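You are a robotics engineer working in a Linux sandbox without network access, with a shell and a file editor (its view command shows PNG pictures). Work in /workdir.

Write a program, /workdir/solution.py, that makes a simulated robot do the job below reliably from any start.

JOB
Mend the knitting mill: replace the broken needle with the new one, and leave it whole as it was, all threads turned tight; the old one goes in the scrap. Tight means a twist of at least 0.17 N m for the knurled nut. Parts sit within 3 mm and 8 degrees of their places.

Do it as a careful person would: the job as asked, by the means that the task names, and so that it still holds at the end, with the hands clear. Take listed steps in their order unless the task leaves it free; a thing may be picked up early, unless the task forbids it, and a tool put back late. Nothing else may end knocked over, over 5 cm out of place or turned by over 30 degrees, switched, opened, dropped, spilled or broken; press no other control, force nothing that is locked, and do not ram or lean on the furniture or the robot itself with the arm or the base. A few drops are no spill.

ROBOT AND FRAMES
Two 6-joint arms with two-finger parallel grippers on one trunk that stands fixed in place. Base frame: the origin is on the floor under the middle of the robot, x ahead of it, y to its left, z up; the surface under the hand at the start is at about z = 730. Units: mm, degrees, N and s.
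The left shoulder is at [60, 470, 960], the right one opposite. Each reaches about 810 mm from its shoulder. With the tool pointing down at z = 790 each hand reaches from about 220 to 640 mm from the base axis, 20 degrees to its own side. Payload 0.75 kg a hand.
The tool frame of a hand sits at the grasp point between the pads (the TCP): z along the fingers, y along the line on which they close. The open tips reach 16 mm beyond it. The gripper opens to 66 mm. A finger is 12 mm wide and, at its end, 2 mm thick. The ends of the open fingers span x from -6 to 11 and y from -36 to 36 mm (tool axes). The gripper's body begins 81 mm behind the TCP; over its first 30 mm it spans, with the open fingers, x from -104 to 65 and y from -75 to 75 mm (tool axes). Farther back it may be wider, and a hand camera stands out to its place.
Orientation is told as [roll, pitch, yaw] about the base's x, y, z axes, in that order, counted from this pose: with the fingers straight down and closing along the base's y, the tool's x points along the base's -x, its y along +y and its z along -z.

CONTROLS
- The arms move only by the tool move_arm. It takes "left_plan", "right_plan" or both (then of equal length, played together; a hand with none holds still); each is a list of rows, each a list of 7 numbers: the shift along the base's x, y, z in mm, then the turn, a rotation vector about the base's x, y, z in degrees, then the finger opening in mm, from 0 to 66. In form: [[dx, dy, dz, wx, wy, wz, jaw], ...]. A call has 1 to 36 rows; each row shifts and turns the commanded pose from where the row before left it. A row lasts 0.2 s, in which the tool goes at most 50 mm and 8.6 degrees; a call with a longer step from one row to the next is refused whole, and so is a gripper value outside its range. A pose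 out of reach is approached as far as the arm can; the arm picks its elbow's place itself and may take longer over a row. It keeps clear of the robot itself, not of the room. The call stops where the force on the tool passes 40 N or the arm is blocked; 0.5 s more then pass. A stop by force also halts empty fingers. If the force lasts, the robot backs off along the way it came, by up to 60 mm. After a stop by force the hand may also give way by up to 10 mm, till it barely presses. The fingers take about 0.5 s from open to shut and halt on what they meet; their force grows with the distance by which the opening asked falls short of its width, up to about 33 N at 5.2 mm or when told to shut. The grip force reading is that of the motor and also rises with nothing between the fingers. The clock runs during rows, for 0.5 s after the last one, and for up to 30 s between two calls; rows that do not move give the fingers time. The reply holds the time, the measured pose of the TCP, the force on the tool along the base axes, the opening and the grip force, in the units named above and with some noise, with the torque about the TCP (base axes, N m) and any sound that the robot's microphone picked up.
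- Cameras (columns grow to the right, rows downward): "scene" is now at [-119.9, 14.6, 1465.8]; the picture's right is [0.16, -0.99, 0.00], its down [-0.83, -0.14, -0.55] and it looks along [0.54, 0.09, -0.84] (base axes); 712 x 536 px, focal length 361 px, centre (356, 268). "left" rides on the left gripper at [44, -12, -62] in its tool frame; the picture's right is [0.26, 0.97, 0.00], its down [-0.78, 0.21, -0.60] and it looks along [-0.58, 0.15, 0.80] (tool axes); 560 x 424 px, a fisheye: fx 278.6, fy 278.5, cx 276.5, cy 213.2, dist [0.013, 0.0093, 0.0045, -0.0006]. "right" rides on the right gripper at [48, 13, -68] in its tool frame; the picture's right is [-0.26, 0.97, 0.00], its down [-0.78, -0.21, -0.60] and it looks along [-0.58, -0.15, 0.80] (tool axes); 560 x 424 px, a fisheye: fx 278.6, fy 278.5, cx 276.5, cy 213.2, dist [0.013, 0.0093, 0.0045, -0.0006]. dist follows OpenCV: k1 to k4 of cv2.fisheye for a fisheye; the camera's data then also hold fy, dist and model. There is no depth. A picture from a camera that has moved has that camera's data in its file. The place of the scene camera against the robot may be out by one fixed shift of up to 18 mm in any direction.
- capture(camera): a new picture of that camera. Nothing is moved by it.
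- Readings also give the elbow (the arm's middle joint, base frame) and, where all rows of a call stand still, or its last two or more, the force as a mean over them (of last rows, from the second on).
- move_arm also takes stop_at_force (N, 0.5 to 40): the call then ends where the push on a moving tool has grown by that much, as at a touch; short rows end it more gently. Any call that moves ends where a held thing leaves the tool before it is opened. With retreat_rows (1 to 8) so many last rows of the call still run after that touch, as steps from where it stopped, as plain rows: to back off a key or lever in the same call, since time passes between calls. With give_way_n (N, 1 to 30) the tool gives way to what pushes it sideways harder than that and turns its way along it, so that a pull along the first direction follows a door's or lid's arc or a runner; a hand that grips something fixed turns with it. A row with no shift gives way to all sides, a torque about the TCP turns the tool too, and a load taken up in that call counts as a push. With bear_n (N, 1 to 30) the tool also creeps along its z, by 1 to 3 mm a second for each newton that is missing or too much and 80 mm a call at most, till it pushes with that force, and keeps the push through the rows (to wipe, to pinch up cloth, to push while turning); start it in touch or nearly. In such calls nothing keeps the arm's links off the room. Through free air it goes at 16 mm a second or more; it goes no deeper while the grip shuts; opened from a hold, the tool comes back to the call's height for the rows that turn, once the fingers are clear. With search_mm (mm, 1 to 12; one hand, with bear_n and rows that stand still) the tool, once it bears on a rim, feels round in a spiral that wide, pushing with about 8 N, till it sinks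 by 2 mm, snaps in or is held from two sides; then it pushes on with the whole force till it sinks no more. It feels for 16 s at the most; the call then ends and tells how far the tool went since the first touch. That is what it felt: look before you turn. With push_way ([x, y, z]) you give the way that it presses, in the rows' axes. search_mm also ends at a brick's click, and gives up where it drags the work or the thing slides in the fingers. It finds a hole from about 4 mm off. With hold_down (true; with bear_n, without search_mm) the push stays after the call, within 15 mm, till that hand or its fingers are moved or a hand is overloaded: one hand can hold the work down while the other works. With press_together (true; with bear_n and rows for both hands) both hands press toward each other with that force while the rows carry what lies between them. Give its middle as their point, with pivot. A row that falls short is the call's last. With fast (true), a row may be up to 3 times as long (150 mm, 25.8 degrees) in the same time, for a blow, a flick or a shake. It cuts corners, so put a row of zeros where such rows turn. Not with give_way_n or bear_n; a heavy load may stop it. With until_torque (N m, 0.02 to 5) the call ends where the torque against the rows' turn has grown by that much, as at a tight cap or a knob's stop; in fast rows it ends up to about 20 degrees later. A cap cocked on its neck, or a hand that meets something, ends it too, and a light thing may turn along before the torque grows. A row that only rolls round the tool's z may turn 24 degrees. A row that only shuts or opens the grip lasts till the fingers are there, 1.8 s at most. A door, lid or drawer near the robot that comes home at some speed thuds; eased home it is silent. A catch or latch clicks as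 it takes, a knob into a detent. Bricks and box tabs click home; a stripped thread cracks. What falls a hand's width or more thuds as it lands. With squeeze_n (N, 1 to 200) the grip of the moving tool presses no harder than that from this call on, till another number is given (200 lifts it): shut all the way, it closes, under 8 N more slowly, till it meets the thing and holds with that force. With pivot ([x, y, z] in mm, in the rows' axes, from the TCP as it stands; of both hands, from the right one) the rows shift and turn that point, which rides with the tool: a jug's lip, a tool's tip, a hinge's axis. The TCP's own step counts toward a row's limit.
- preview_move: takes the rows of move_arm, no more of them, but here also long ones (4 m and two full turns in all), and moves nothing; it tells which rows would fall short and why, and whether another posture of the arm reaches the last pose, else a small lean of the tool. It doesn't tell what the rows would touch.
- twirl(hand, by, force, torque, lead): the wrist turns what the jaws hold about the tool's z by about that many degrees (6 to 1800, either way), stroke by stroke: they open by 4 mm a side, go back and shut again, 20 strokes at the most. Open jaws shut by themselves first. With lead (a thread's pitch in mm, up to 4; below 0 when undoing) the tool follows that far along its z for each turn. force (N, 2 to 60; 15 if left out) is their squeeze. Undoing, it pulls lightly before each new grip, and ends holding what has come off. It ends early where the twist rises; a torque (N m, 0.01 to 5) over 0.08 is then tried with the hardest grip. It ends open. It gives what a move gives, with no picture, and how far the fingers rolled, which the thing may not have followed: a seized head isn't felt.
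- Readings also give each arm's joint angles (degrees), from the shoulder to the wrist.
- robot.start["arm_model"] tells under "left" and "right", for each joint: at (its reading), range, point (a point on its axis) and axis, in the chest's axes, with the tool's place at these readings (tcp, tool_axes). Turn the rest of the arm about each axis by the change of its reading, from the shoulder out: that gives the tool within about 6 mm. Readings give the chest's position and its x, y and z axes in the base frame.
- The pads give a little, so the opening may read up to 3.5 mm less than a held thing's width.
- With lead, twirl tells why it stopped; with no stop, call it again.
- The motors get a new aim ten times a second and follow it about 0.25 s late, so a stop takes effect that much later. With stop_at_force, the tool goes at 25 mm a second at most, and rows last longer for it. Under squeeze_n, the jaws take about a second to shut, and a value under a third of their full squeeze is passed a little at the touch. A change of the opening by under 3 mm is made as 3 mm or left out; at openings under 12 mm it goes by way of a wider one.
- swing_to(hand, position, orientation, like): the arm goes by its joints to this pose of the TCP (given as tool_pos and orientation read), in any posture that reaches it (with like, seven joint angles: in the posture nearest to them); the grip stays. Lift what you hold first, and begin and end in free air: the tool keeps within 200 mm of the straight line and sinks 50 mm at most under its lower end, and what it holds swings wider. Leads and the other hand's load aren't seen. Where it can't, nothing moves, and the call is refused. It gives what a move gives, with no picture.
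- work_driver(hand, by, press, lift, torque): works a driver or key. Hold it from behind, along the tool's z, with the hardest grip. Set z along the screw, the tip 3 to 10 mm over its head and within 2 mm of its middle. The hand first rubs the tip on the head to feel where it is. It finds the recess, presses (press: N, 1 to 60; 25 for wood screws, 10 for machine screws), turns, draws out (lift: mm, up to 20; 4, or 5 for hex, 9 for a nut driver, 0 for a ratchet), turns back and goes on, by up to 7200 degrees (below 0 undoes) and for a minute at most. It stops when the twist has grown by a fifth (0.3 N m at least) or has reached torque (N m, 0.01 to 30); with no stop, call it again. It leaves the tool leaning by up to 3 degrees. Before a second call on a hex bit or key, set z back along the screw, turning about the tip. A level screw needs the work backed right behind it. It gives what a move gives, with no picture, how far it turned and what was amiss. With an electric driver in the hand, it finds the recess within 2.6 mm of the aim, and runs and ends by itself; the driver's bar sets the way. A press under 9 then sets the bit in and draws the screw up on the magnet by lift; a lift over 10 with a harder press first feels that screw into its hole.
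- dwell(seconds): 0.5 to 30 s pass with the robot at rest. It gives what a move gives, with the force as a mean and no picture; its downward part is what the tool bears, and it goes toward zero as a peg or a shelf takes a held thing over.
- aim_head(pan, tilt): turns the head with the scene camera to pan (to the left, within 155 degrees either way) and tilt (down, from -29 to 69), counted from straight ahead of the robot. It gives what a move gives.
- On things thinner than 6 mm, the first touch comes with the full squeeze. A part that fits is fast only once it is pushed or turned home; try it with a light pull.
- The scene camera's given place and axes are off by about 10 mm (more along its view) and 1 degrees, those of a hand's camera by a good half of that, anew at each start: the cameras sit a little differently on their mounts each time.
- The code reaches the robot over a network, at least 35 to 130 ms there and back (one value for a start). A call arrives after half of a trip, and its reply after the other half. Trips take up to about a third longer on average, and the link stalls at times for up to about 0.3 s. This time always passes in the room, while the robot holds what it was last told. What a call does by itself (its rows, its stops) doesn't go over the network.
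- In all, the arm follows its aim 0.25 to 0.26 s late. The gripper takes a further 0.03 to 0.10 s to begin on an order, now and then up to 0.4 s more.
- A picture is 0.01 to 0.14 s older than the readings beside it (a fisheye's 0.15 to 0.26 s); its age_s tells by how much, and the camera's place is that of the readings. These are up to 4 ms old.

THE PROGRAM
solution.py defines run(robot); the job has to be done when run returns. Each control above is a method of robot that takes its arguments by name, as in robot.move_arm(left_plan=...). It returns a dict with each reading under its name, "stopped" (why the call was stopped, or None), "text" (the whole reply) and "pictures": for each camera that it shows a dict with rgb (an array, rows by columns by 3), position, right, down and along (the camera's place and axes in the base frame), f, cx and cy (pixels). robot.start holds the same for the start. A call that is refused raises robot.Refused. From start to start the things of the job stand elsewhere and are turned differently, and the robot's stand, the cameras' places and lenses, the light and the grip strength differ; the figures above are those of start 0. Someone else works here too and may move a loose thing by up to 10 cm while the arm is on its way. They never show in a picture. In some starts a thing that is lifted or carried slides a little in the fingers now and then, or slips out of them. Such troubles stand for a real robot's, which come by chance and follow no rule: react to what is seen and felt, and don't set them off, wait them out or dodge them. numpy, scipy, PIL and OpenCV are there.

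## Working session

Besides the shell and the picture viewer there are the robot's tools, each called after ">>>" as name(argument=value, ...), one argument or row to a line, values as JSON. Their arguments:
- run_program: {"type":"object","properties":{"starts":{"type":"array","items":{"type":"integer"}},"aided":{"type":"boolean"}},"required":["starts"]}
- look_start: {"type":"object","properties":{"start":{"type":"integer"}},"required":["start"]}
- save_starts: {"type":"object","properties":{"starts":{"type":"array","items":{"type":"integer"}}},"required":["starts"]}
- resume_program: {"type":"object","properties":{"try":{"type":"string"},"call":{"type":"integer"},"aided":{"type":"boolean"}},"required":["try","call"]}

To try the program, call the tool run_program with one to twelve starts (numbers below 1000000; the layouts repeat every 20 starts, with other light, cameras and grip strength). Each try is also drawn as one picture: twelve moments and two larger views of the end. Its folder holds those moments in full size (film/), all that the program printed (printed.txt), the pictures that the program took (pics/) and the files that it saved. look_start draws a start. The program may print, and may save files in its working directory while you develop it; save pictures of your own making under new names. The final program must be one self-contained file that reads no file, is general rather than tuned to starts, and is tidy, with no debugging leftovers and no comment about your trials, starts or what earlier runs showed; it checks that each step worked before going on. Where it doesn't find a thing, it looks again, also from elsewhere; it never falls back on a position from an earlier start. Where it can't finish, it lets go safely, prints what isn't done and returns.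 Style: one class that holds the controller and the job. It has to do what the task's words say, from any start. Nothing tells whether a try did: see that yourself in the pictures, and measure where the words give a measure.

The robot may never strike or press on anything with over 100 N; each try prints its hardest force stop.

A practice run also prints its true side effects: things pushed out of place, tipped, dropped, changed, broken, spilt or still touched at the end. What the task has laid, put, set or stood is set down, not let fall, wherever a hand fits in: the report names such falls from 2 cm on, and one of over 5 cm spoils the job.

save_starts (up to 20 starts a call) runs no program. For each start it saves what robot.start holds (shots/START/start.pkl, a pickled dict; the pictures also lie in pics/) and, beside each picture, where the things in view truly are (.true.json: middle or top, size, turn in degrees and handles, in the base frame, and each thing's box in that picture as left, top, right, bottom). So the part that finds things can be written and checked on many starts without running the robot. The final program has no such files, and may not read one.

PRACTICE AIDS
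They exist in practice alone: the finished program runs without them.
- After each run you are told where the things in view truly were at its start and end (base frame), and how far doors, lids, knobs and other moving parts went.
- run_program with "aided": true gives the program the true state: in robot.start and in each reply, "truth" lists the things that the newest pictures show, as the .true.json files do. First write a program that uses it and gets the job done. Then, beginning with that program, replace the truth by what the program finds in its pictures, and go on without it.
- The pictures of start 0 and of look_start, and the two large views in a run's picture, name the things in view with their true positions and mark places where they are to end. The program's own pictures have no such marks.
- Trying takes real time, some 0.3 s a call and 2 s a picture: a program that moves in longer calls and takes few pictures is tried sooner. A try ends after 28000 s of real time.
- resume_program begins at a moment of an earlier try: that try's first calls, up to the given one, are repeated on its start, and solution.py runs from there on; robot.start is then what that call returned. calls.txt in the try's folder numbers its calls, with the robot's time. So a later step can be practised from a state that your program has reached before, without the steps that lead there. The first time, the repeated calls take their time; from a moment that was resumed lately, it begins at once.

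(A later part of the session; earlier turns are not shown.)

```bash
cd /workdir && cat src/d_core.py src/e_move.py
```

```text
class Trouble(Exception):
    """A step didn't work out."""


class Mender:
    """The controller and the job."""

    def __init__(self, robot):
        self.robot, self.reply = robot, robot.start
        self.rng = np.random.default_rng(0)
        self.arms = {hand: Record(command=self.read(hand), offset=np.zeros(6), way=np.zeros(6), jaw=66.0,
                                  lags=np.zeros((2, 6)), adrift=True) for hand in HANDS}
        self.eyes = {hand: inv(self.read(hand)) @ self.given(robot.start["pictures"][hand]) for hand in HANDS}
        self.eyes["scene"] = np.eye(4)
        self.gains = {camera: np.ones(3) for camera in self.eyes}
        self.things = make_things()
        self.slot = self.latest = self.table = None
        self.sound, self.mishaps = "", 0
        self.sheet = np.full(len(GRID[1]) - 1, 600.0)
        keys = [("arm", hand) for hand in HANDS] + [("eye", camera) for camera in self.eyes]
        keys += [("thing", name) for name in self.things]
        self.block = {key: slice(6 * i, 6 * i + 6) for i, key in enumerate(keys)}
        self.cov = np.zeros((6 * len(keys),) * 2)
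        for hand in HANDS:
            self.doubt("arm", hand, [1.5, 1.5, 1.5, 2.5, 2, 2])
            self.doubt("eye", hand, [4, 4, 9, 0.5, 0.5, 0.5])
        self.doubt("eye", "scene", [12, 12, 20, 1, 1, 1])

    # What is known

    @staticmethod
    def given(picture):
        U, _, V = np.linalg.svd(np.c_[picture["right"], picture["down"], picture["along"]])
        return pose(picture["position"], U @ V)

    def read(self, hand):
        turned = Rotation.from_euler("xyz", self.reply[hand + "_orientation"], degrees=True).as_matrix()
        return pose(self.reply[hand + "_tool_pos"], turned) @ DOWN

    def joints(self, hand):
        return inverse(hand, self.read(hand))

    def opening(self, hand):
        return self.reply[hand + "_opening"]

    def where(self, name):
        """True pose of a hand's tool or of a thing."""
        if name in HANDS:
            return forward(name, self.joints(name) + self.arms[name].offset)
        thing = self.things[name]
        return self.where(thing.parent) @ thing.T if thing.parent else thing.T

    def known(self, name):
        return name in (None, *HANDS) or self.things[name].T is not None and self.known(self.things[name].parent)

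    def parts_on(self, parent):
        return [name for name, thing in self.things.items() if thing.parent == parent and thing.T is not None]

    def doubt(self, kind, name, sigma, frame=np.eye(4)):
        """Allow for unknown shifts and turns of this size, along and about the axes of a frame."""
        J = np.array([untwist(frame @ D @ inv(frame)) for D in twist(0.01 * np.diag(sigma))]).T / 0.01
        self.cov[self.block[kind, name], self.block[kind, name]] += J @ J.T

    def settle(self, name, parent, T, sigma=np.zeros(6)):
        """Note where a thing is now: on the table (no parent), in a hand or on another thing."""
        thing, block = self.things[name], self.block["thing", name]
        thing.parent, thing.T = parent, T
        self.cov[block], self.cov[:, block] = 0, 0
        self.doubt("thing", name, sigma)

    def loosen(self, name, shift, angle):
        """Allow for a thing having slid on the table, between the pads or in its seat."""
        thing = self.things[name]
        if thing.parent is None:
            self.doubt("thing", name, [shift, shift, 0, 0, 0, angle], pose((0, 0, 0), thing.T[:3, :3].T))
        elif thing.parent in HANDS:
            self.doubt("thing", name, np.repeat([shift, angle], 3) * [0.2, 0.07, 0.2, 0.2, 0.5, 0.2], inv(thing.T))
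            self.doubt("thing", name, [0, 0, 0.6 * shift, 0, 0, 0], inv(self.where(name)))
        else:
            self.doubt("thing", name, np.repeat([shift / 4, angle / 2], 3))

    def nudge(self, key, d):
        kind, name = key
        if kind == "arm":
            self.arms[name].offset = self.arms[name].offset + d
        elif kind == "eye":
            self.eyes[name] = self.eyes[name] @ twist(d)
        else:
            self.things[name].T = self.things[name].T @ twist(d)

    def viewpoint(self, shot):
        return (self.where(shot.camera) if shot.camera in HANDS else shot.given) @ self.eyes[shot.camera]

    def seen_from(self, shot, name):
        return inv(self.viewpoint(shot)) @ self.where(name)

    def sensitivity(self, shot, name):
        """Change of a thing's pose in a picture with each of the unknowns."""
        keys, link = {("eye", shot.camera), ("arm", shot.camera)}, name
        while link:
            keys.add(("arm" if link in HANDS else "thing", link))
            link = None if link in HANDS else self.things[link].parent
        back, J = inv(self.seen_from(shot, name)), np.zeros((6, len(self.cov)))
        for key in sorted(keys & set(self.block)):
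            for k, d in enumerate(0.01 * np.eye(6)):
                self.nudge(key, d)
                J[:, self.block[key].start + k] = untwist(back @ self.seen_from(shot, name)) / 0.01
                self.nudge(key, -d)
        return J

    def expected(self, shot, name):
        J = self.sensitivity(shot, name)
        return self.seen_from(shot, name), J @ self.cov @ J.T + np.diag(FIT_NOISE ** 2)

    def fuse(self, shot, name, fit):
        """Iterated Kalman update with a fitted pose."""
        soften = np.linalg.inv(np.eye(6) + fit.info * FIT_NOISE ** 2)
        info, pull, done = soften @ fit.info, soften @ fit.pull, np.zeros(len(self.cov))
        for _ in range(3):
            J = self.sensitivity(shot, name)
            gain = self.cov @ J.T @ np.linalg.inv(np.eye(6) + info @ J @ self.cov @ J.T)
            total = gain @ (pull - info @ (untwist(inv(fit.T) @ self.seen_from(shot, name)) - J @ done))
            for key, block in self.block.items():
                if total[block].any():
                    self.nudge(key, total[block] - done[block])
            done = total
        self.cov -= gain @ info @ J @ self.cov
        self.cov = (self.cov + self.cov.T) / 2

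    # Seeing

    def capture(self, camera):
        return self.develop(camera, self.robot.capture(camera=camera)["pictures"][camera])

    def develop(self, camera, picture):
        """Balance a picture's colours on the green table."""
        shot = Record(camera=camera, lens=picture, given=self.given(picture), rgb=np.float32(picture["rgb"]),
                      likeness=None, maps={})
        C = put(inv(self.viewpoint(shot)), np.mgrid[280:600:8, -300:400:8, TABLE_Z:TABLE_Z + 1].reshape(3, -1).T)
        C = C[in_view(shot, C)]
        C = C[cast(self.split(shot, None)[1], unit(C))[1] == GREEN]
        if len(C) > 150:
            rgb = sample(cv2.blur(shot.rgb, (5, 5)), project(picture, C)[None])[0]
            green = -tones(rgb)[:, 1:].sum(1)
            self.gains[camera] = TABLE_RGB / np.median(rgb[green >= np.percentile(green, 80) - 0.15], 0).clip(5)
        shot.rgb = shot.rgb * np.float32(self.gains[camera])
        return shot

    def split(self, shot, name):
        """The shapes that move with a thing, in its frame, and all other shapes, in the camera's frame."""
        back = inv(self.viewpoint(shot))
        shapes = {hand: finger_shape(self.opening(hand)) + palm_shape() * (hand != shot.camera) for hand in HANDS}
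        shapes.update({n: thing.shape for n, thing in self.things.items()})
        own = [(shapes.pop(name), np.eye(4))] if name else []
        if name in self.things:
            own += [(shapes.pop(part), self.things[part].T) for part in self.parts_on(name)]
        return own, [(shape, back @ self.where(n)) for n, shape in shapes.items() if self.known(n)]

    def measure(self, shot, name, T, cov):
        """Best fit of a thing near the pose T in the camera's frame."""
        own, others = self.split(shot, name)
        fit = refine(shot, own, T, others, T, cov)
        corners = corners_of(own[0][0])[::3]
        jitter = T @ twist(self.rng.multivariate_normal(np.zeros(6), cov, 12))
        pixels = project(shot.lens, put(T, corners))
        spread = np.mean([norm(project(shot.lens, put(D, corners)) - pixels) for D in jitter])
        if spread > 3 and fit.share < 0.8:
            other = refine(shot, own, search(shot, own, T, others, cov, self.rng), others, T, cov)
            fit = max(fit, other, key=lambda f: f.score)
        return fit

    def sight(self, shot, name, least=FAIR_FIT):
        """Find a thing near where it is thought to be, and learn from that; gives the fit or None."""
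        T, cov = self.expected(shot, name)
        fit = self.measure(shot, name, T, cov)
        jump = untwist(inv(T) @ fit.T)
        far = jump @ np.linalg.solve(cov, jump) > 30
        if name in self.things and (fit.share < SURE_FIT or far):
            before = self.cov.copy()
            self.loosen(name, 12, 7)
            wider = self.measure(shot, name, *self.expected(shot, name))
            if wider.share > GOOD_FIT and (wider.share > fit.share + 0.1 and wider.count > fit.count or far):
                fit = wider
            else:
                self.cov = before
        if fit.share < least:
            return None
        self.fuse(shot, name, fit)
        return fit

    def spot(self, shot, name, headings=(), ground=GREEN):
        """Find a thing anywhere on the table, or on the ring, in any way that it can rest."""
        thing, eye, level = self.things[name], self.viewpoint(shot), LEVELS[ground]
        own, others = self.split(shot, name)
        colour = PINK if name == "mill" and "ring" in self.parts_on(name) else thing.shape[0].colour
        marks = np.concatenate([put(T, s.corners) for shape, T in own for s in shape if s.colour == colour])
        middle, size = (marks.min(0) + marks.max(0)) / 2, np.ptp(marks, axis=0)
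        rests = [pose(-put(rest, middle) * [1, 1, 0]) @ rest for rest in thing.rests]
        plane = np.moveaxis(np.mgrid[170:680:3.0, -520:560:3.0, 0:1], 0, -1)[:, :, 0]
        C = put(inv(eye), plane + UP * (level + put(rests[-1], middle)[2]))
        hidden = cast(others + [(PLATFORM, inv(eye))], unit(C.reshape(-1, 3)))[1].reshape(C.shape[:2]) != ground
        if shot.camera in HANDS:
            bare = sample(colour_map(shot, ground, 0.5), project(shot.lens, C)) > 0.4
            hidden |= ~ndimage.binary_dilation(bare, iterations=6) | (norm(C) > 450)
            hidden |= ~ndimage.binary_erosion(self.table, iterations=3)[cells_of(plane.clip([320, -999, 0]))]
        hidden |= plane[..., 0] > np.interp(plane[..., 1], GRID[1][1:], self.sheet)
        image = sample(colour_map(shot, colour, 0.5), project(shot.lens, C))
        image *= in_view(shot, C) & ~ndimage.binary_dilation(hidden)
        width = np.median(size) / 9 + 1
        blob = np.subtract(*[ndimage.gaussian_filter(image, k * width, mode="constant") for k in (1, 2.5)])
        peaks = np.argwhere((blob == ndimage.maximum_filter(blob, int(3 * width))) & (blob > 0.03))

        def sweep(point, span, keep):
            """Fits for the best few of all rests and headings round a point of the table."""
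            place = inv(eye) @ pose(point)
            shifts = twist(np.mgrid[-span:span:11j, -span:span:11j, 0:1, 0:1, 0:1, -12:12:5j].reshape(6, -1).T)
            guesses = []
            for rest in rests:
                for yaw in headings or range(0, thing.period if abs(rest[2, 2]) > 0.9 else 360, 30):
                    edge = outline(shot, own, place @ turn("z", yaw) @ rest, others)
                    if (edge.a != edge.b).sum() >= 8:
                        cloud = place @ turn("z", yaw) @ shifts @ rest
                        score = rate(shot, edge, cloud, 2)
                        guesses.append((score.max(), cloud[score.argmax()], rest))
            for _, T, rest in sorted(guesses, key=lambda g: -g[0])[:keep]:
                self.settle(name, None, eye @ T)
                self.loosen(name, 4, 5)
                yield self.measure(shot, name, *self.expected(shot, name)), rest

        fits = [f for i, j in sorted(peaks, key=lambda p: -blob[tuple(p)])[:3]
                for f in sweep(plane[i, j] + UP * level, 8 + size.max() / 6, 1)]
        if fits:
            fit, rest = max(fits, key=lambda f: f[0].score)
            fits += sweep(np.r_[(eye @ fit.T @ inv(rest))[:2, 3], level], 8, 4)
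            fit, rest = max(fits, key=lambda f: f[0].score)
        if not fits or fit.share < GOOD_FIT:
            self.settle(name, None, None)
            return False
        place = eye @ fit.T @ inv(rest)
        yaw = heading(place)
        if name == "ring":
            yaw += 180 * round((heading(thing.last) - yaw) / 180)
        self.settle(name, None, flat(*place[:2, 3], level, yaw) @ rest)
        self.loosen(name, 30, 20)
        self.fuse(shot, name, fit)
        return True

    # Moving

    def anchor(self, hand):
        """Set the robot's commanded pose, which it never tells, to a known one. The hand has to be in free air."""
        arm, q = self.arms[hand], self.joints(hand)
        T = forward(hand, q + lags(q).mean(0))
        place = T[:3, 3].round(1)
        angles = Rotation.from_matrix((T @ DOWN)[:3, :3]).as_euler("xyz", degrees=True).round(1)
        self.reply = self.robot.swing_to(hand=hand, position=place.tolist(), orientation=angles.tolist(),
                                         like=self.reply[hand + "_joint angles"])
        arm.command = pose(place, Rotation.from_euler("xyz", angles, degrees=True).as_matrix()) @ DOWN
        arm.lags, arm.adrift = np.zeros((2, 6)), False

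    def play(self, hand, aims, rest=2, turn_step=8):
        """Send the tool through the poses of these joint aims; False if the robot stopped short."""
        arm, rows = self.arms[hand], []
        command = arm.command
        for goal in [forward(hand, aim) for aim in aims]:
            d = gap(command, goal)
            for remaining in range(int(max(norm(d[:3]) / 45, norm(d[3:]) / turn_step)) + 1, 0, -1):
                rows.append((gap(command, goal) / remaining).round(1))
                command = moved(command, rows[-1])
        rows += [np.zeros(6)] * rest
        for plan in [rows[first:first + 36] for first in range(0, len(rows), 36)]:
            before = self.joints(hand)
            self.reply = self.robot.move_arm(**{hand + "_plan": [[*row.tolist(), arm.jaw] for row in plan]})
            self.sound = self.reply.get("heard") or self.sound
            self.doubt("arm", hand, 0.04 * np.sqrt(np.abs(self.joints(hand) - before) / [10, 10, 10, 10, 10, 100]))
            short = re.search(r"row (\d+): .*?short by ([\d.]+) mm and ([\d.]+) degrees", self.reply["text"])
            if short:
                *plan, row = plan[:int(short[1])]
                missing = (float(short[2]) + float(short[3])) / max(norm(row[:3]) + norm(row[3:]), 0.1)
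                plan, arm.adrift = [*plan, row * max(1 - missing, 0)], True
            for row in plan:
                arm.command = moved(arm.command, row)
            if self.reply["stopped"]:
                for side in HANDS:
                    self.arms[side].command, self.arms[side].adrift = self.read(side), True
            if short or self.reply["stopped"]:
                return False
        return True

    def follow(self, hand, path, push=None, rest=2):
        """Lead the joints through true angles, with the aims set ahead by their lag and by a downward push."""
        arm, q, aims = self.arms[hand], self.joints(hand), []
        flex = -(push or 0) * jacobian(hand, path[-1], np.zeros(3))[2] * 0.18 / np.pi / STIFFNESS
        for wanted in np.array(path) - arm.offset:
            turning = np.abs(wanted - q) > 0.05
            arm.way, q = np.where(turning, np.sign(wanted - q), arm.way), np.where(turning, wanted, q)
            sides = (1 + np.outer([-1, 1], arm.way)) / 2
            aims.append(wanted + (sides * (lags(wanted) + arm.lags)).sum(0) + flex)
        done = self.play(hand, aims, rest)
        if done and push is None:
            miss = (wanted - self.joints(hand)).clip(-1.5, 1.5)
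            arm.lags = arm.lags + (0.2 + 0.8 * sides) * miss * np.where(np.abs(miss) > 0.5, 0.7, 0.35)
        return done

    def roll(self, hand, angle):
        """Turn the wrist alone to an angle."""
        aim = inverse(hand, self.arms[hand].command)
        angles = np.linspace(aim[5], angle, int(abs(angle - aim[5]) / 23) + 2)[1:]
        return self.play(hand, [np.r_[aim[:5], a] for a in angles], turn_step=23.5)

    def line(self, hand, T, step=20.0, push=None, rest=2):
        start = self.where(hand)
        d = gap(start, T)
        count = int(max(norm(d[:3]) / step, norm(d[3:]) / 6)) + 1
        path = [inverse(hand, moved(start, d * k / count)) for k in range(count + 1)]
        if min(map(leeway, path)) < min(-4, leeway(path[0]) - 2):
            raise Trouble(f"the {hand} hand can't reach")
        return self.follow(hand, path[1:], push=push, rest=rest)

    def reach(self, hand, T, tolerance, point=np.eye(4), tries=6):
        """Correct the tool's pose till a point that it carries is within the tolerance."""
        for _ in range(tries):
            miss = gap(self.where(hand) @ point, T @ point) * [1, 1, 0.4, 0.8, 0.8, 0.8]
            if max(norm(miss[:3]), norm(miss[3:])) < tolerance:
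                return True
            self.line(hand, T)
        return False

    def jaws(self, hand, opening):
        self.arms[hand].jaw = float(opening)
        self.play(hand, [], rest=4)

    def room(self, hand, opening, ignore=(), carried=None, other=None):
        """A function that tells how far the hand at a pose, with what it carries, keeps from everything else."""
        carried = {name: self.things[name].T for name in self.parts_on(hand)} if carried is None else carried
        mine = [(hand_shape(opening), np.eye(4))] + [(self.things[name].shape, T) for name, T in carried.items()]
        fixed = [(thing.shape, self.where(name)) for name, thing in self.things.items()
                 if self.known(name) and name not in (*ignore, *carried) and thing.parent != hand]
        if partner(hand) not in ignore:
            fixed.append((hand_shape(self.opening(partner(hand))), self.where(partner(hand))))
        fixed = [(shape, inv(T), put(T, skin(shape))) for shape, T in fixed + (other or [])]
        corners = np.concatenate([put(T, s.corners) for shape, T in mine for s in shape])

        def clearance(tool):
            tips, back = put(tool, corners), inv(tool)
            height = tips[:, 2] - TABLE_Z
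            sheet = np.interp(tips[:, 1], GRID[1][1:], self.sheet) + 0.2 * height - tips[:, 0]
            least = distance(PLATFORM, tips, min(height.min(), np.maximum(sheet - 10, height - 280).min(), 60))
            for shape, into, points in fixed:
                least = distance(shape, put(into, tips), least)
                for own, T in mine:
                    least = distance(own, put(inv(T) @ back, points), least)
            return least
        return clearance

    def travel(self, hand, T):
        """Go to a pose in free air: out into the open, across in as low an arch as keeps clear, and in again."""
        clearance = self.room(hand, max(self.opening(hand), self.arms[hand].jaw))
        if self.arms[hand].adrift and clearance(self.where(hand)) > 15:
            self.anchor(hand)
        if leeway(inverse(hand, T)) < -2:
            raise Trouble(f"the {hand} hand can't reach")
        (*out, start), (*into, end) = way_out(hand, self.where(hand), clearance), way_out(hand, T, clearance)
        for (margin, slack), lift in product(((28, 3), (16, 4), (8, 5), (2, 7)), (0, 8, 16, 26, 38)):
            if keeps_clear(clearance, [forward(hand, q) for q in arch(start, end, lift, 6)], margin, slack):
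                if not self.follow(hand, [*out, *arch(start, end, lift), *into[::-1]][1:]):
                    raise Trouble(f"the {hand} arm was stopped on its way")
                return
        raise Trouble(f"the {hand} hand has no clear way")

    def withdraw(self, hand):
        """Take a hand to its own side, out of the other's way and out of the head's view."""
        side = np.sign(SHOULDER[hand][1])
        T = flat(290, 400 * side, 1010, -15 * side) @ DOWN
        if norm(gap(self.where(hand), T)[:3]) > 40:
            self.travel(hand, T)

    def face(self, hand, target, away, swing, slant=0):
        """Point the hand at a place, leaning by about the slant, so that its camera has a clear view of it."""
        clearance = self.room(hand, 66)
        for extra, lean in product((0, 40, 90, 140), sorted(range(0, 61, 12), key=lambda a: abs(a - slant))):
            T = grasp(target, bearing(hand, target), lean) @ turn("z", -swing) @ pose((0, 0, -away - extra))
            if leeway(inverse(hand, T)) > 12 and clearance(T) > 45:
                return self.travel(hand, T)
        raise Trouble(f"the {hand} hand has no place to look from")
```

```bash
cd /workdir && cat src/b_parts.py src/c_vis.py; cat dev/tools.py | head -80
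```

```text
def needle_shape(colour):
    """Origin at the foot of the shank, x towards the butt; only a whole needle, which is white, has a hook."""
    pieces = [(-4, 4, 0, 52.3), (-4, -0.9, 52.3, 72), (4, 12, 29, 33.5)] + [(-0.9, 3.5, 64, 72)] * (colour == WHITE)
    return [box(colour, x0, x1, 2.45, z0, z1) for x0, x1, z0, z1 in pieces]


def mill_shape(empty_slot=None):
    """Origin on the table under the middle of the ring, x towards the yarn guide."""
    cylinder = [63.4 * turn("z", a)[:2, 0] for a in range(15, 360, 30)]
    solids = [tube(PURPLE, 0, 0, 68, 78.4, 0, 84), plate(CREAM, cylinder, 10, 78), box(PURPLE, 87.2, 109, 10.8, 58, 84)]
    for side in (-1, 1):
        solids += [box(PURPLE, 75, 105.7, 12.7, 63.5, 84, turn("z", 90 * side)),
                   tube(STEEL, 0, 94 * side, 0, 3, 84, 99, False)]
    return solids + [hull(WHITE, put(slot_pose(k), s.corners)) for k in range(12) if k != empty_slot
                     for s in needle_shape(WHITE)]


def ring_shape():
    lugs = [box(PINK, 75, 106, 13, 0, 6, turn("z", a)) for a in (90, 270)]
    tabs = [box(PINK, 71.3, 76.8, 13.6, 6, 27.5, turn("z", a)) for a in (40, 220)]
    return [tube(PINK, 0, 0, 56.6, 80, 0, 6)] + lugs + tabs


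def nut_shape():
    return [tube(BLACK, 0, 0, 0, 11.5, 11.5, 20), tube(BLACK, 0, 0, 0, 7.5, 0, 11.5)]


def guide_shape():
    return [box(TEAL, -7.6, 7.6, 7.6, 20.3, 62), box(TEAL, -6.1, 6.1, 6.1, 0, 20.3),
            box(TEAL, -34, -7.6, 5.7, 47.8, 55), tube(TEAL, -34, 0, 2.8, 7, 47.8, 55)]


def rounded(half_length, half_width, radius):
    corner = [(half_length - radius + radius * np.cos(a), half_width - radius + radius * np.sin(a))
              for a in np.radians([0, 30, 60, 90])]
    return [(sx * x, sy * y) for sx, sy in ((1, 1), (-1, 1), (-1, -1), (1, -1)) for x, y in corner[::sx * sy]]


def plate(colour, outline, z0, z1):
    n = len(outline)
    return prism(colour, outline, z0, z1, edges=[(k + i, k + (i + 1) % n) for k in (0, n) for i in range(n)])


def stand_shape():
    return [plate(WOOD, rounded(40, 30, 8), 0, 7.5), box(WOOD, -11, 11, 9.5, 7.5, 28, edges=[])]


def tray_shape():
    outer, inner = rounded(63.4, 43.8, 11), rounded(60.4, 40.8, 8)
    walls = [prism(RED, [outer[i - 1], outer[i], inner[i], inner[i - 1]], 0, 27, edges=[(0, 1), (4, 5)])
             for i in range(len(outer))]
    return [prism(RED, inner, 0, 3, edges=[])] + walls


def finger_shape(opening):
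    solids = []
    for side in (-1, 1):
        blade = [(8.4, 0, 16), (8.4, 1.84, 16), (-1.45, -0.08, 15.8), (-26.9, 7.06, -54), (18.4, 6.28, -38),
                 (18.9, 26, -38), (-23.9, 22, -54), (-0.95, 2.84, 14.8)]
        knuckle = [(x, y, z) for y in (6.5, 27.5) for x, z in
                   ((19.8, -38), (24.8, -43), (26.3, -50), (25.3, -56), (19.8, -60), (-27.2, -58), (-27.2, -53))]
        root = [(x, y, z) for x in (-18, 20) for y in (7, 28) for z in (-95, -58)]
        for corners, edges in ((blade, [(0, 2), (2, 3), (1, 5), (0, 4)]), (knuckle, []), (root, [])):
            solids.append(hull(FINGER, (np.array(corners) + [0, opening / 2, 0]) * [1, side, 1], edges))
    return solids


def palm_shape():
    return [box(FINGER, -24, 30, 75, -122, -81), box(FINGER, -32, 36, 36, -215, -81),
            box(FINGER, -106, -24, 23, -136, -94), box(FINGER, 26, 66, 26, -92, -60)]


def hand_shape(opening):
    return finger_shape(opening) + palm_shape()


def slot_pose(k):
    return turn("z", 30 * k) @ pose((50, 0, 50))


def grasp(point, yaw, lean):
    """Pose of a tool that points down at a point, leaning back from the direction yaw."""
    return flat(*point, yaw) @ turn("y", -lean) @ DOWN


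def cells_of(points):
    """Where points lie in a map of the table."""
    return tuple(np.digitize(points[..., k], GRID[k][1:-1]) for k in (0, 1))


def corners_of(shape):
    return np.concatenate([s.corners for s in shape])


def lying(shape, tilt, spin):
    """Pose in which a shape touches a level surface, its top tilted towards x, to fall flat round the origin."""
    T, corners = turn("y", tilt) @ turn("z", spin), corners_of(shape)
    return pose((-corners[:, 2].max() / 2 * (tilt % 180 > 0), 0, -put(T, corners)[:, 2].min())) @ T


def pinch(point, yaw, lean):
    """Like grasp, but with the ends of the fingers at the point."""
    return grasp(point, yaw, lean) @ pose((-3.5, 0, -16))


def low_pinches(rests, heights, floor):
    """Grasps of a fallen part at these heights of its axis, with the ends of the fingers just over the table."""
    grasps = []
    for rest, z, yaw, lean in product(rests, heights, (0, 180), (-35, 0, 35)):
        G = pinch(put(rest, (0, 0, z)), yaw, lean)
        grasps.append(inv(rest) @ G @ pose((0, 0, (floor - put(G, FINGERS)[:, 2].min()) / G[2, 2])))
    return grasps


def side_grasps(heights):
    """Grasps that leave the top of a part to the other hand."""
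    return [pinch((0, 0, z), yaw, lean) @ pose((0, 0, 5))
            for z, yaw, lean in product(heights, (0, 180), (90, -90, 135, -135))]


def describe(shape, rests=(np.eye(4),), period=360, tilts=(), spare=(), pinches=(), **handling):
    """The record of a thing.

    rests: its ways to rest on the table; period: the turn after which it looks the same.
    lays: poses in which it may be let go, upright or at one of the tilts, each with the rest that follows.
    grasps: those that can fit it; spare: those for handing it over; pinches: those for picking it up after a fall.
    widths: what the fingers read when they hold it; opening: how far they open for it.
    clear, mouth, inside: heights over its seat at which it is free, enters the seat, and is surely in.
    parent, T: what it is on and its pose there; seats, last: where to look for it once it is lost.
    """
    lays = [(rest, rest) for rest in rests]
    lays += [(lying(shape, tilt, spin), rests[spin < 0]) for tilt in tilts for spin in (90, -90, 0, -180)]
    return Record(shape=shape, rests=rests, period=period, lays=lays, spare=spare, pinches=pinches,
                  parent=None, T=None, seats=[], last=None, **handling)


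def make_guide():
    rests = [lying(guide_shape(), 90, spin) for spin in (90, -90, 0)]
    grasps = [grasp((0, 0, 54), yaw, lean) for yaw in (0, 180) for lean in range(-16, 50, 8)]
    return describe(guide_shape(), rests, tilts=(62, 45), grasps=grasps, spare=side_grasps([8, 27]),
                    pinches=low_pinches(rests, [10, 40], 4), widths=[12, 15], opening=28, clear=20, mouth=20, inside=15)


def make_ring():
    grasps = [turn("z", tab) @ grasp((74, 0, 28), yaw, lean)
              for tab in (220, 40) for yaw in (90, -90) for lean in range(0, 50, 8)]
    return describe(ring_shape(), period=180, grasps=grasps, widths=[5], opening=13, clear=38, mouth=15, inside=7)


def make_nut():
    rests, yaws = [lying(nut_shape(), tilt, 0) for tilt in (0, 90, 180)], range(0, 360, 30)
    grasps = [grasp((0, 0, 24), yaw, 0) for yaw in yaws]
    spare = [pinch((0, 0, 7), yaw, 180) for yaw in yaws] + side_grasps([4, 16])
    pinches = low_pinches(rests[1:2], [3], 3)
    pinches += [pinch((0, 0, 15), yaw, lean) @ pose((0, 0, 6)) for yaw in yaws for lean in (-30, 30)]
    return describe(nut_shape(), rests, period=30, grasps=grasps, spare=spare, pinches=pinches,
                    widths=[14.5, 22], opening=38, clear=9, mouth=9, inside=6.5)


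def make_needle(colour):
    rests = [lying(needle_shape(colour), 90, spin) for spin in (90, -90, 180)]
    grasps = [grasp((0, 0, 58), yaw, lean) for yaw in (0, 180) for lean in range(-16, 60, 8)]
    grasps += [pinch((0, 0, 44), yaw, lean) for yaw in (90, -90) for lean in range(-24, 33, 8)]
    return describe(needle_shape(colour), rests, tilts=(90, 62, 45, 30), grasps=grasps, spare=side_grasps([9, 26]),
                    pinches=low_pinches(rests, [14, 44], 1), widths=[4.5, 7.5], opening=16,
                    clear=28, mouth=28, inside=22)


def make_things():
    return {"mill": describe(mill_shape()), "stand": describe(stand_shape(), period=180),
            "tray": describe(tray_shape(), period=180), "guide": make_guide(), "ring": make_ring(),
            "left nut": make_nut(), "right nut": make_nut(),
            "old needle": make_needle(ORANGE), "new needle": make_needle(WHITE)}


FINGERS = corners_of(finger_shape(0))
NUTS = ("left nut", "right nut")
HOME = {"ring": pose((0, 0, 84)), "left nut": pose((0, 94, 90)), "right nut": pose((0, -94, 90)),
        "guide": pose((98, 0, 64))}
IN_STAND = pose((0, 0, 8))
LEVELS = {GREEN: TABLE_Z, PINK: TABLE_Z + 90}
PLATFORM = [box(FINGER, -200, 185, 600, 760, 836)]
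NEAREST_NUT = 228.0
PITCH, THREAD, STROKE, MOST_STROKES = 1.0, 6.0, 165, 12
HOLDS = (8, 11, 14)  # N, with which a hand holds the mill down while the other one pulls
SNUG, FIRM, TIGHT = 0.17, 0.25, 0.36  # N m as read, which is up to 0.1 more than a nut gets
CELL = 5.0
GRID = [np.arange(190, 761, CELL), np.arange(-560, 561, CELL)]
FIT_NOISE = np.array([0.15, 0.15, 0.15, 0.1, 0.1, 0.1])
FAIR_FIT, GOOD_FIT, SURE_FIT = 0.38, 0.5, 0.65


# Pictures

def tones(rgb):
    """Brightness, redness and blueness, all logarithmic."""
    x = np.log(np.asarray(rgb, np.float32) + 20)
    return np.stack([x.mean(-1), x[..., 0] - x[..., 1], x[..., 2] - x[..., 1]], -1)


TABLE_RGB = np.array([75, 104, 86])
TONE = np.float32([(4.66, -.26, -.16), (5.2, .25, .07), (4.4, .33, .26), (4.75, -.62, -.06), (4.95, -.05, -.15),
                   (5.2, -.05, -.09), (4.7, .14, -.56), (4.35, -.07, -.03), (5, .09, -.35), (4.48, .59, -.14),
                   (5.2, -.08, -.05), (4.15, -.05, -.06)])
SPREAD = np.float32([(.6, .11, .08), (.6, .12, .07), (.55, .16, .14), (.55, .19, .08), (.7, .07, .07), (.5, .07, .07),
                     (.55, .09, .19), (.45, .07, .07), (.5, .08, .12), (.5, .2, .09), (.7, .08, .08), (.5, .07, .07)])


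def likeness(tone, colour):
    return (1 + (((tone - TONE[colour]) / SPREAD[colour]) ** 2).sum(-1) / 6) ** -3


def project(lens, P):
    if "dist" in lens:
        r = np.maximum(norm(P[..., :2]), 1e-6)
        a = np.arctan2(r, P[..., 2])
        scale = a * np.polyval([*lens["dist"][::-1], 1], a * a) / r
    else:
        scale = 1 / np.maximum(P[..., 2], 1e-6)
    return P[..., :2] * scale[..., None] * [lens["f"], lens.get("fy", lens["f"])] + [lens["cx"], lens["cy"]]


def rays_through(lens, pixels):
    xy = (pixels - [lens["cx"], lens["cy"]]) / [lens["f"], lens.get("fy", lens["f"])]
    if "dist" not in lens:
        return unit(np.c_[xy, np.ones(len(xy))])
    a = r = norm(xy)
    for _ in range(5):
        a = r / np.polyval([*lens["dist"][::-1], 1], a * a)
    return np.c_[unit(xy) * np.sin(a)[:, None], np.cos(a)]


def in_view(shot, P):
    size = np.array(shot.rgb.shape[1::-1])
    off = np.abs(project(shot.lens, P) - size / 2)
    return (P[..., 2] > 5) & (off < size / 2 - 5).all(-1) & (norm(off) < (300 if "dist" in shot.lens else np.inf))


def sample(image, pixels):
    return cv2.remap(image, np.float32(pixels), None, cv2.INTER_LINEAR, borderMode=cv2.BORDER_REPLICATE)


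def colour_map(shot, colour, blur):
    """How well each pixel matches a colour, compared with the colour that suits it best."""
    if shot.likeness is None:
        tone = tones(cv2.GaussianBlur(shot.rgb, (0, 0), 0.8))
        every = np.array([likeness(tone, c) for c in range(len(TONE))])
        shot.likeness = every / (every.max(0) + 0.05)
    return cv2.GaussianBlur(shot.likeness[colour], (0, 0), blur)


def outline(shot, own, T, others, spacing=4.0):
    """Samples of the visible edges of a thing at pose T: its points, their pixels, normals and side colours."""
    lens, eye, lines = shot.lens, inv(T)[:3, 3], []
    for solids, inner in own:
        for s in solids:
            lines.append(put(inner, s.lines))
            if s.planes is None and len(s.lines):
                v = (put(inv(inner), eye) - s.centre)[:2]
                a = np.arctan2(v[1], v[0]) + np.array([-1, 1]) * np.arccos(min(1, s.r1 / norm(v)))
                sides = s.centre[:2] + s.r1 * np.c_[np.cos(a), np.sin(a)]
                lines.append(put(inner, [[(*xy, s.z0), (*xy, s.z1)] for xy in sides]))
    lines = np.concatenate(lines)
    P, tangent = along(lines, norm(lines[:, 1] - lines[:, 0]) / norm(lines.mean(1) - eye) * lens["f"] / spacing)
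    C = put(T, P)
    far, pixels = norm(C), project(lens, C)
    tangent = project(lens, put(T, P + 0.2 * tangent)) - pixels
    keep = in_view(shot, C) & (norm(tangent) * far / lens["f"] > 0.05)
    P, far, pixels, normal = P[keep], far[keep], pixels[keep], unit(tangent[keep])[:, ::-1] * [-1, 1]
    probes = pixels + np.array([-1.3, -0.08, 0.08, 1.3])[:, None, None] * normal
    scene = [(solids, T @ inner) for solids, inner in own] + others
    depth, colour, facing, owner = [x.reshape(4, len(P), *x.shape[1:])
                                    for x in cast(scene, rays_through(lens, probes.reshape(-1, 2)))]
    slack = 0.6 + 0.004 * far
    seen = ((np.abs(depth[1:3] - far) < slack) & (owner[1:3] < len(own))).any(0) & (depth[1:3].min(0) > far - slack)
    seen &= (colour[0] == colour[1]) & (colour[2] == colour[3])
    seen &= (colour[1] != colour[2]) | ((facing[1] * facing[2]).sum(1) < 0.7)
    seen &= ~np.isin(colour[1:3], (BLACK, FINGER)).all(0)
    return Record(points=P[seen], pixels=pixels[seen], normal=normal[seen], a=colour[1, seen], b=colour[2, seen])


def match(shot, edge, reach):
    """Offset along each sample's normal to the likeliest edge in the picture, and a weight for it."""
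    t = np.arange(-reach - 2, reach + 2.01, 0.5)
    line = edge.pixels[:, None] + t[:, None] * edge.normal[:, None]
    profile = np.mean([sample(shot.rgb, line + k * edge.normal[:, None, ::-1] * [1, -1]) for k in (-1.2, 0, 1.2)], 0)
    tone, a, b = tones(profile), edge.a[:, None], edge.b[:, None]
    before, after = tone[:, :-8], tone[:, 8:]
    slope = norm(profile[:, 6:-2] + profile[:, 5:-3] - profile[:, 3:-5] - profile[:, 2:-6])
    like = np.maximum(likeness(before, a), 0.15 * (a == GREEN)) * np.maximum(likeness(after, b), 0.15 * (b == GREEN))
    right_way = (a == b) | (((after - before) * (TONE[b] - TONE[a]) * [1, 6, 6]).sum(-1) > 0)
    peak = slope >= ndimage.maximum_filter1d(slope, 3, mode="constant", cval=np.inf)
    faint = 6 + 0.22 * np.exp((before + after)[..., 0] / 2)
    score = peak * right_way * np.sqrt(like) * slope ** 2 / (slope ** 2 + faint ** 2)
    t, i = t[4:-4], np.arange(len(line))
    k = (score * np.exp(-0.5 * (t / reach) ** 2)).argmax(1).clip(1, len(t) - 2)
    lo, mid, hi = slope[i, k - 1], slope[i, k], slope[i, k + 1]
    offset = t[k] + 0.5 * np.clip(0.5 * (lo - hi) / np.minimum(lo - 2 * mid + hi, -1e-6), -1, 1)
    return offset, np.clip(2.5 * score[i, k], 0, 1) * (score[i, k] > 0.05) * np.where(edge.a == edge.b, 0.4, 1)


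def refine(shot, own, T, others, prior, cov, reaches=(7, 4, 2.5, 2.5)):
    """Fit a thing's pose to the edges; share tells what part of its outline the picture confirms."""
    stiff = np.linalg.inv(cov)
    for reach in reaches:
        edge = outline(shot, own, T, others, 4.0 if reach > 3 else 3.0)
        border = edge.a != edge.b
        if border.sum() < 8:
            return Record(T=T, share=0.0, count=0, score=0.0)
        offset, weight = match(shot, edge, reach)
        goal = edge.pixels + offset[:, None] * edge.normal
        for scale in (0.6, 0.4, 0.3, 0.3):
            pixels = project(shot.lens, put(T, edge.points))
            J = np.array([((project(shot.lens, put(T @ D, edge.points)) - pixels) * edge.normal).sum(1)
                          for D in twist(1e-3 * np.eye(6))]).T / 1e-3
            rest = ((goal - pixels) * edge.normal).sum(1)
            w = weight / (1 + (rest / (scale * reach)) ** 2) ** 2 / (0.4 * reach) ** 2
            info, pull = J.T @ (J * w[:, None]), J.T @ (w * rest)
            step = np.linalg.solve(info + stiff, pull - stiff @ untwist(inv(prior) @ T))
            T = T @ twist(step)
    good = (weight > 0.2) & (np.abs(rest) < 0.8 + 0.2 * shot.lens["f"] / norm(put(T, edge.points)))
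    return Record(T=T, share=good[border].mean(), count=good[border].sum(), score=rate(shot, edge, T[None], 1.5)[0],
                  info=info, pull=pull - info @ step)


def rate(shot, edge, poses, width):
    """How well the colours on both sides of the edge samples agree with each of the poses; rare colours count more."""
    i = np.flatnonzero(edge.a != edge.b)
    pair = np.minimum(edge.a[i], edge.b[i]) * len(TONE) + np.maximum(edge.a[i], edge.b[i])
    i = i[np.argsort(pair, kind="stable")]
    ends = np.cumsum(np.bincount(pair)[np.sort(pair)] ** -0.5)
    i = i[np.searchsorted(ends, np.linspace(0, ends[-1], min(2 * len(i), 180)))]
    a, b, score = edge.a[i], edge.b[i], np.zeros(len(poses))
    pixels = project(shot.lens, edge.points[i] @ poses[:, :3, :3].transpose(0, 2, 1) + poses[:, None, :3, 3])
    for colour in set(a) | set(b):
        if (colour, width) not in shot.maps:
            shot.maps[colour, width] = colour_map(shot, colour, 0.6 * width)
        image, k = shot.maps[colour, width], (a == colour) | (b == colour)
        side = np.where(a[k] == colour, -width, width)[:, None] * edge.normal[i[k]]
        contrast = sample(image, pixels[:, k] + side) - sample(image, pixels[:, k] - side)
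        score += contrast.sum(1) * (0.4 if colour == GREEN else 1)
    return score / len(i)


def search(shot, own, T, others, cov, rng):
    """Narrow a cloud of poses round T down to the one whose outline suits the colours best."""
    edge = outline(shot, own, T, others)
    if (edge.a != edge.b).sum() < 8:
        return T
    cloud = rng.multivariate_normal(np.zeros(6), cov, 2500)
    best = T
    for width in (5, 4, 3, 2, 2):
        order = np.argsort(-rate(shot, edge, T @ twist(cloud), width))
        best, elite = T @ twist(cloud[order[0]]), cloud[order[:25]]
        scatter = rng.multivariate_normal(np.zeros(6), 0.6 * np.cov(elite.T) + 0.01 * cov, 700)
        cloud = np.r_[elite, elite[rng.integers(0, 10, 700)] + scatter]
    return best


import sys,os,glob,pickle,time,json
import numpy as np, cv2
np.set_printoptions(precision=2,suppress=True,linewidth=200)
sys.path.insert(0,'/workdir/dev')
from mont import mont
def source(): return ''.join(open(f).read() for f in sorted(glob.glob('/workdir/src/[a-z]_*.py')))
open('/workdir/tmp/sol.py','w').write(source()); sys.path.insert(0,'/workdir/tmp')
from sol import *
def overlay(m,shot,names,scale=2,crop=None,raw=False):
    rgb=shot.lens['rgb'] if raw else shot.rgb.clip(0,255).astype(np.uint8)
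    im=cv2.resize(rgb,None,fx=scale,fy=scale,interpolation=cv2.INTER_CUBIC); allp=[]
    for n in names:
        if n not in HANDS and m.things[n].T is None: continue
        own,others=m.split(shot,n); e=outline(shot,own,m.seen_from(shot,n),others,3.)
        for p,a,b in zip(e.pixels,e.a,e.b):
            q=(p+.5)*scale-.5; allp.append(q); cv2.circle(im,(int(q[0]*16),int(q[1]*16)),10,(0,255,255) if a!=b else (255,255,0),-1,cv2.LINE_AA,4)
    if crop and allp:
        c=(np.min(allp,0)+np.max(allp,0))/2; return cv2.getRectSubPix(im,crop,tuple(float(round(x)) for x in c))
    return im
exec(open('/workdir/dev/wrap.py').read())
def load(run):
    return pickle.load(open(sorted(glob.glob(f'/workdir/runs/{run}*/log.pkl'))[0],'rb'))
_ST=pickle.load(open('/workdir/shots/0/start.pkl','rb'))
def revive(log,i,when='after'):
    sh=log['shots'][i]; m=Dev(Record(start=_ST,Refused=Exception)); m.restore(sh['before'])
    p=dict(sh['picture']); p['rgb']=cv2.imdecode(p['rgb'],1); shot=m.develop(sh['camera'],p)
    if when=='after' and 'after' in sh: m.restore(sh['after'])
    return m,shot
def layout(s):
    """A Dev with the things of layout s and both hands withdrawn."""
    L=pickle.load(open('/workdir/tmp/lay.pkl','rb'))[s]
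    m=Dev(Record(start=_ST,Refused=Exception)); m.restore([x for x in load('010')['marks'] if x[0]=='survey'][0][2])
    m.things['mill'].T=flat(*L['c'],730,L['a'])
    if L['new']: m.things['stand'].T=flat(*L['new'][0][:2],730,L['new'][1])
    return m
def sethand(m,h,T,opening=None):
    m.arms[h].offset=np.zeros(6); m.reply[h+'_tool_pos']=T[:3,3]; m.reply[h+'_orientation']=Rotation.from_matrix((T@inv(DOWN))[:3,:3]).as_euler('xyz',degrees=True)
    if opening is not None: m.reply[h+'_opening']=opening
def layout2(s):
    L=pickle.load(open('/workdir/tmp/lay.pkl','rb'))[s]
    m=Dev(Record(start=_ST,Refused=Exception)); m.restore([x for x in load('022')['marks'] if x[0]=='survey'][0][2])
    m.things['mill'].T=flat(*L['c'],730,L['a']); m.things['tray'].T=L['tray']
    m.things['stand'].T=flat(*L['new'][0][:2],730,L['new'][1])
    m.slot=slot_pose(5); m.things['mill'].shape=mill_shape(5); m.settle('old needle','mill',m.slot,np.zeros(6))
    m.settle('new needle','stand',IN_STAND,np.zeros(6))
    return m
```

```bash
cd /workdir && cat dev/wrap.py; cat dev/full.py; cat dev/v.py; ls runs | tail -30; grep -n "needle" runs/037_start318/notes.txt | head -30
```

```text
import pickle as _pk, time as _tm, traceback as _tb, copy as _cp
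np.set_printoptions(precision=2, suppress=True, linewidth=200)
class Proxy:
    def __init__(s, robot):
        s.r, s.start, s.Refused, s.n, s.calls = robot, robot.start, robot.Refused, 0, []
        s.truth = robot.start.get('truth')
    def __getattr__(s, name):
        def call(**kw):
            r = getattr(s.r, name)(**kw); s.n += 1
            if r.get('truth'): s.truth = r['truth']
            s.calls.append((s.n, name, kw, {k: v for k, v in r.items() if k != 'pictures'}))
            if r.get('stopped') or any(w in r.get('text', '') for w in ('sound', 'click', 'thud', 'heard', 'out of reach')):
                note('  !', name, [l for l in r['text'].split('\n') if not l.startswith(('left_', 'right_', 'chest', 'head', 'left joints', 'right joints'))])
            return r
        return call
_RESUME = []; _SKIP = []; _LOG = []; _T0 = _tm.time(); _P = [None]
def note(*a):
    _LOG.append('%3d %4.0f ' % (_P[0].n if _P[0] else 0, _tm.time() - _T0) + ' '.join(str(x) for x in a))
class Dev(Mender):
    def __init__(s, robot):
        _P[0] = Proxy(robot); s.shots = []; s.marks = []; s.moves = []
        if _RESUME:
            import base64, zlib
            s.robot = _P[0]; s.robot.n = _RESUME[0]; s.things = make_things(); s.latest = None
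            s.restore(_pk.loads(zlib.decompress(base64.b64decode(_RESUME[1]))))
        else: super().__init__(_P[0])
    def state(s):
        d = {k: v for k, v in s.__dict__.items() if k not in ('robot', 'shots', 'marks', 'moves', 'latest') and not callable(v)}
        d['reply'] = {k: v for k, v in s.reply.items() if k not in ('pictures', 'arm_model')}
        d['things'] = {n: Record(parent=t.parent, T=t.T, seats=t.seats, last=t.last) for n, t in s.things.items()}
        return _cp.deepcopy(d)
    def restore(s, d):
        d = _cp.deepcopy(d)
        for n, t in d.pop('things').items(): s.things[n].__dict__.update(t.__dict__)
        s.__dict__.update(d)
        s.__dict__.setdefault('sound', ''); s.__dict__.setdefault('mishaps', 0)
        if 'sheet' not in d: s.sheet = np.full(len(GRID[1]) - 1, 600.0); s.table = np.pad(s.table, ((0, 20), (0, 0))) if s.table is not None else None
        if s.slot is not None: s.things['mill'].shape = mill_shape(round(heading(s.slot) / 30) % 12)
    def mark(s, tag):
        s.marks.append((tag, s.robot.n, s.state())); note('== mark', tag, 't', s.reply['t'])
    def develop(s, camera, picture):
        p = dict(picture); p['rgb'] = cv2.imencode('.jpg', picture['rgb'], [cv2.IMWRITE_JPEG_QUALITY, 96, cv2.IMWRITE_JPEG_SAMPLING_FACTOR, cv2.IMWRITE_JPEG_SAMPLING_FACTOR_444])[1]
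        s.shots.append(dict(camera=camera, picture=p, before=s.state(), n=s.robot.n, truth=s.robot.truth, fits=[]))
        shot = super().develop(camera, picture); shot.index = len(s.shots) - 1
        return shot
    def measure(s, shot, name, *a, **k):
        f = super().measure(shot, name, *a, **k); s.lastfit = (round(f.share, 2), round(float(f.score), 2))
        s.shots[shot.index]['fits'].append((name, f.T, f.share)); return f
    def sight(s, shot, name, *a, **k):
        T0 = s.seen_from(shot, name); r = super().sight(shot, name, *a, **k)
        note("pic", shot.index, shot.camera, name, bool(r), *s.lastfit, untwist(inv(T0) @ s.seen_from(shot, name)).round(1)); s.shots[shot.index]['after'] = s.state(); return r
    def spot(s, shot, name, *a, **k):
        r = super().spot(shot, name, *a, **k)
        note('pic', shot.index, shot.camera, 'spot', name, r, untwist(s.where(name)).round(0) if r else ''); s.shots[shot.index]['after'] = s.state(); return r
    def follow(s, hand, path, *a, **k):
        q0 = s.joints(hand); sag = s.arms[hand].lags.copy(); r = super().follow(hand, path, *a, **k)
        s.moves.append(dict(n=s.robot.n, hand=hand, q0=q0, want=path[-1] - s.arms[hand].offset, q=s.joints(hand), cmd=inverse(hand, s.arms[hand].command), sag=sag, way=s.arms[hand].way.copy(), rows=len(path), a=a, k=k))
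        return r
    def line(s, hand, T, *a, **k):
        import sys; fr = sys._getframe(1); r = super().line(hand, T, *a, **k); who = fr.f_code.co_name
        if who == 'sink': note('  sink', k['push'], untwist(inv(fr.f_locals['P']) @ s.where(fr.f_locals['name'])).round(1), s.reply[hand + '_contact_force'])
        if who in ('press', 'touch') and k.get('push') is not None: note('  press', hand, k['push'], put(inv(s.where('mill')) @ s.where(hand), (3.5, 0, 16)).round(1), s.reply[hand + '_contact_force'])
        if who == 'draw': note('  draw', k['push'], gap(fr.f_locals['P'], s.where(fr.f_locals['name'])).round(1), s.reply[hand + '_contact_force'], s.opening(hand))
        return r
    def sink(s, hand, name, P, *a, **k):
        note('sink', name, a, untwist(inv(P) @ s.where(name)).round(1)); return super().sink(hand, name, P, *a, **k)
    def grip(s, hand, name, G):
        note('grip', hand, name, untwist(G @ DOWN).round(0), inverse(hand, s.where(name) @ G).round(0)); return super().grip(hand, name, G)
    def reach(s, hand, T, tol, point=np.eye(4), **k):
        import sys; who = sys._getframe(1).f_code.co_name; n = s.robot.n; a = gap(T @ point, s.where(hand) @ point).round(1); r = super().reach(hand, T, tol, point, **k)
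        if who == 'rise' or not r: note('  reach', who, r, s.robot.n - n, a[:3], gap(T @ point, s.where(hand) @ point).round(1))
        return r
    def hand_over(s, name, way):
        note('hand_over', name, way.hand, untwist(way.meeting).round(0)); s.mark('hand_over'); return super().hand_over(name, way)
    def show(s, hand, tag='', T=None):
        r = s.reply
        note(tag, hand, untwist(inv(s.where('mill')) @ s.where(hand) @ DOWN).round(1) if T is None else gap(T, s.where(hand)).round(1), 'F', r[hand + '_contact_force'], 'o', r[hand + '_opening'], r[hand + '_finger_force'], 'e', inverse(hand, s.arms[hand].command) - s.joints(hand))
    def true(s, *names):
        for t in s.robot.truth or []:
            if any(n in t['name'] for n in names): note('    true', t['name'], t.get('centre') or t.get('top'), t.get('yaw'), t.get('tilt'), t.get('foot_top_z'))
    def attempt(s, step, name):
        if _SKIP and (step.__name__ + ' ' + name) in _SKIP: return True
        def wrapped(n):
            try: step(n)
            except Exception as e:
                note('TROUBLE', repr(e), [f.name for f in _tb.extract_tb(e.__traceback__)][1:]); s.mark('trouble'); raise
        wrapped.__name__ = step.__name__
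        r = super().attempt(wrapped, name); s.true(*(['mill', 'nut'] if 'nut' in name else ['guide'] if name == 'guide' else ['@'])); s.mark(step.__name__ + ' ' + name); s.save(); return r
    def recover(s, name, *a):
        try: super().recover(name, *a)
        except Exception as e:
            note('RECOVER TROUBLE', repr(e), [f.name for f in _tb.extract_tb(e.__traceback__)][1:]); raise
        s.mark('recovered')
    def roll(s, hand, angle, **k):
        r = super().roll(hand, angle, **k)
        if s.arms[hand].jaw == 0:
            item = '%.0f:%.2f' % (s.joints(hand)[5], s.reply[hand + '_moment'][2])
            if ' roll ' in _LOG[-1]: _LOG[-1] += ' ' + item
            else: note('  roll', 'at', (inv(s.where('mill')) @ s.where(hand))[:3, 3].round(1), s.opening(hand), item)
        return r
    def save(s):
        _pk.dump(dict(shots=s.shots, marks=s.marks, moves=s.moves, calls=s.robot.calls, end=s.state(), skip=list(_SKIP)), open('log.pkl', 'wb'))
        open('notes.txt', 'w').write('\n'.join(_LOG) + '\n')
def run(robot):
    m = Dev(robot)
    try: script(m)
    except Exception: note(_tb.format_exc()); print(_tb.format_exc()[-500:])
    finally: m.save()
def script(m): m.work()
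from tools import *
# v.py run idx cols scale [names|-] [crop]
log=load(sys.argv[1]); idx=[i for i in eval(sys.argv[2]) if i<len(log['shots'])]; ims=[]
for i in idx:
    m,shot=revive(log,i); names=sys.argv[5].split(',') if len(sys.argv)>5 else [n for n in dict.fromkeys(f[0] for f in log['shots'][i]['fits'])]
    names=[n for n in names if n!='-']
    im=overlay(m,shot,names,float(sys.argv[4]),raw=True)
    if len(sys.argv)>6:
        x0,x1,y0,y1=[int(v*float(sys.argv[4])) for v in eval(sys.argv[6])]; im=im[y0:y1,x0:x1]
    ims.append(im)
mont(ims,'tmp/a.png',int(sys.argv[3]),1,idx)
035_start209
035_start212
035_start214
035_start215
035_start218
035_start219
036_start300
036_start301
036_start302
036_start303
036_start304
036_start305
036_start306
036_start307
036_start308
036_start309
036_start310
036_start311
037_start312
037_start313
037_start314
037_start315
037_start316
037_start317
037_start318
037_start319
037_start322
037_start327
037_start331
037_start342
14: 20   47 == mark survey old needle t 46.3
136:248  845 grip left old needle [  0.   0.  58.  37.  -0. 176.] [-81.  51.  55.  25.  74. -93.]
144:263  888 pic 52 left old needle True 0.51 0.6 [ 1.  -2.7  2.2 -1.1  3.2 -0.9]
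145:264  891 sink old needle (-2, 0) [ 4.1 -1.3  5.4 -0.2 -0.1  0.4]
148:270  899 == mark scrap_needle old needle t 533.6
150:273  908 grip right new needle [  0.  -1.  60.  -6.  -6. -90.] [29. 43. 75. -3. 54. 21.]
157:285  933 pic 56 right new needle False 0.45 0.22 [ 0.  0. -0.  0. -0.  0.]
158:285  933 TROUBLE Trouble("the new needle isn't where it was") ['fit_needle', 'seat', 'enter', 'look']
169:293  956 pic 58 right new needle True 0.5 0.31 [ 1.1  3.   0.4  4.2 -0.7 -0.3]
171:295  959 pic 59 right new needle True 0.56 0.37 [ 0.1 -0.1 -0.  -0.  -0.1 -0. ]
172:298  964 sink new needle (22, 2, 28) [-0.5  0.4 31.6  0.1 -0.   0.1]
177:303  976 pic 60 right new needle True 0.53 0.37 [ 0.2 -0.1  0.8 -0.1 -0.2  0.2]
178:303  976 sink new needle (22, 2, 28) [-0.3  0.1 30.6  0.1 -0.1  0.1]
183:308  988 pic 61 right new needle True 0.49 0.35 [-0.5 -0.6  0.8 -0.5  0.4  1.1]
184:311  993 sink new needle (22, 2, 28) [ 0.  -0.7 33.1 -0.2  0.   0.1]
188:314 1000 sink new needle (1, 4, 28) [ 0.3  0.5 19.9  0.1 -0.2  0. ]
193:321 1018 pic 62 right new needle True 0.37 0.39 [ 0.4 -0.1  0.2 -0.1  0.5 -0.1]
194:321 1018 == mark fit_needle new needle t 614.3
```

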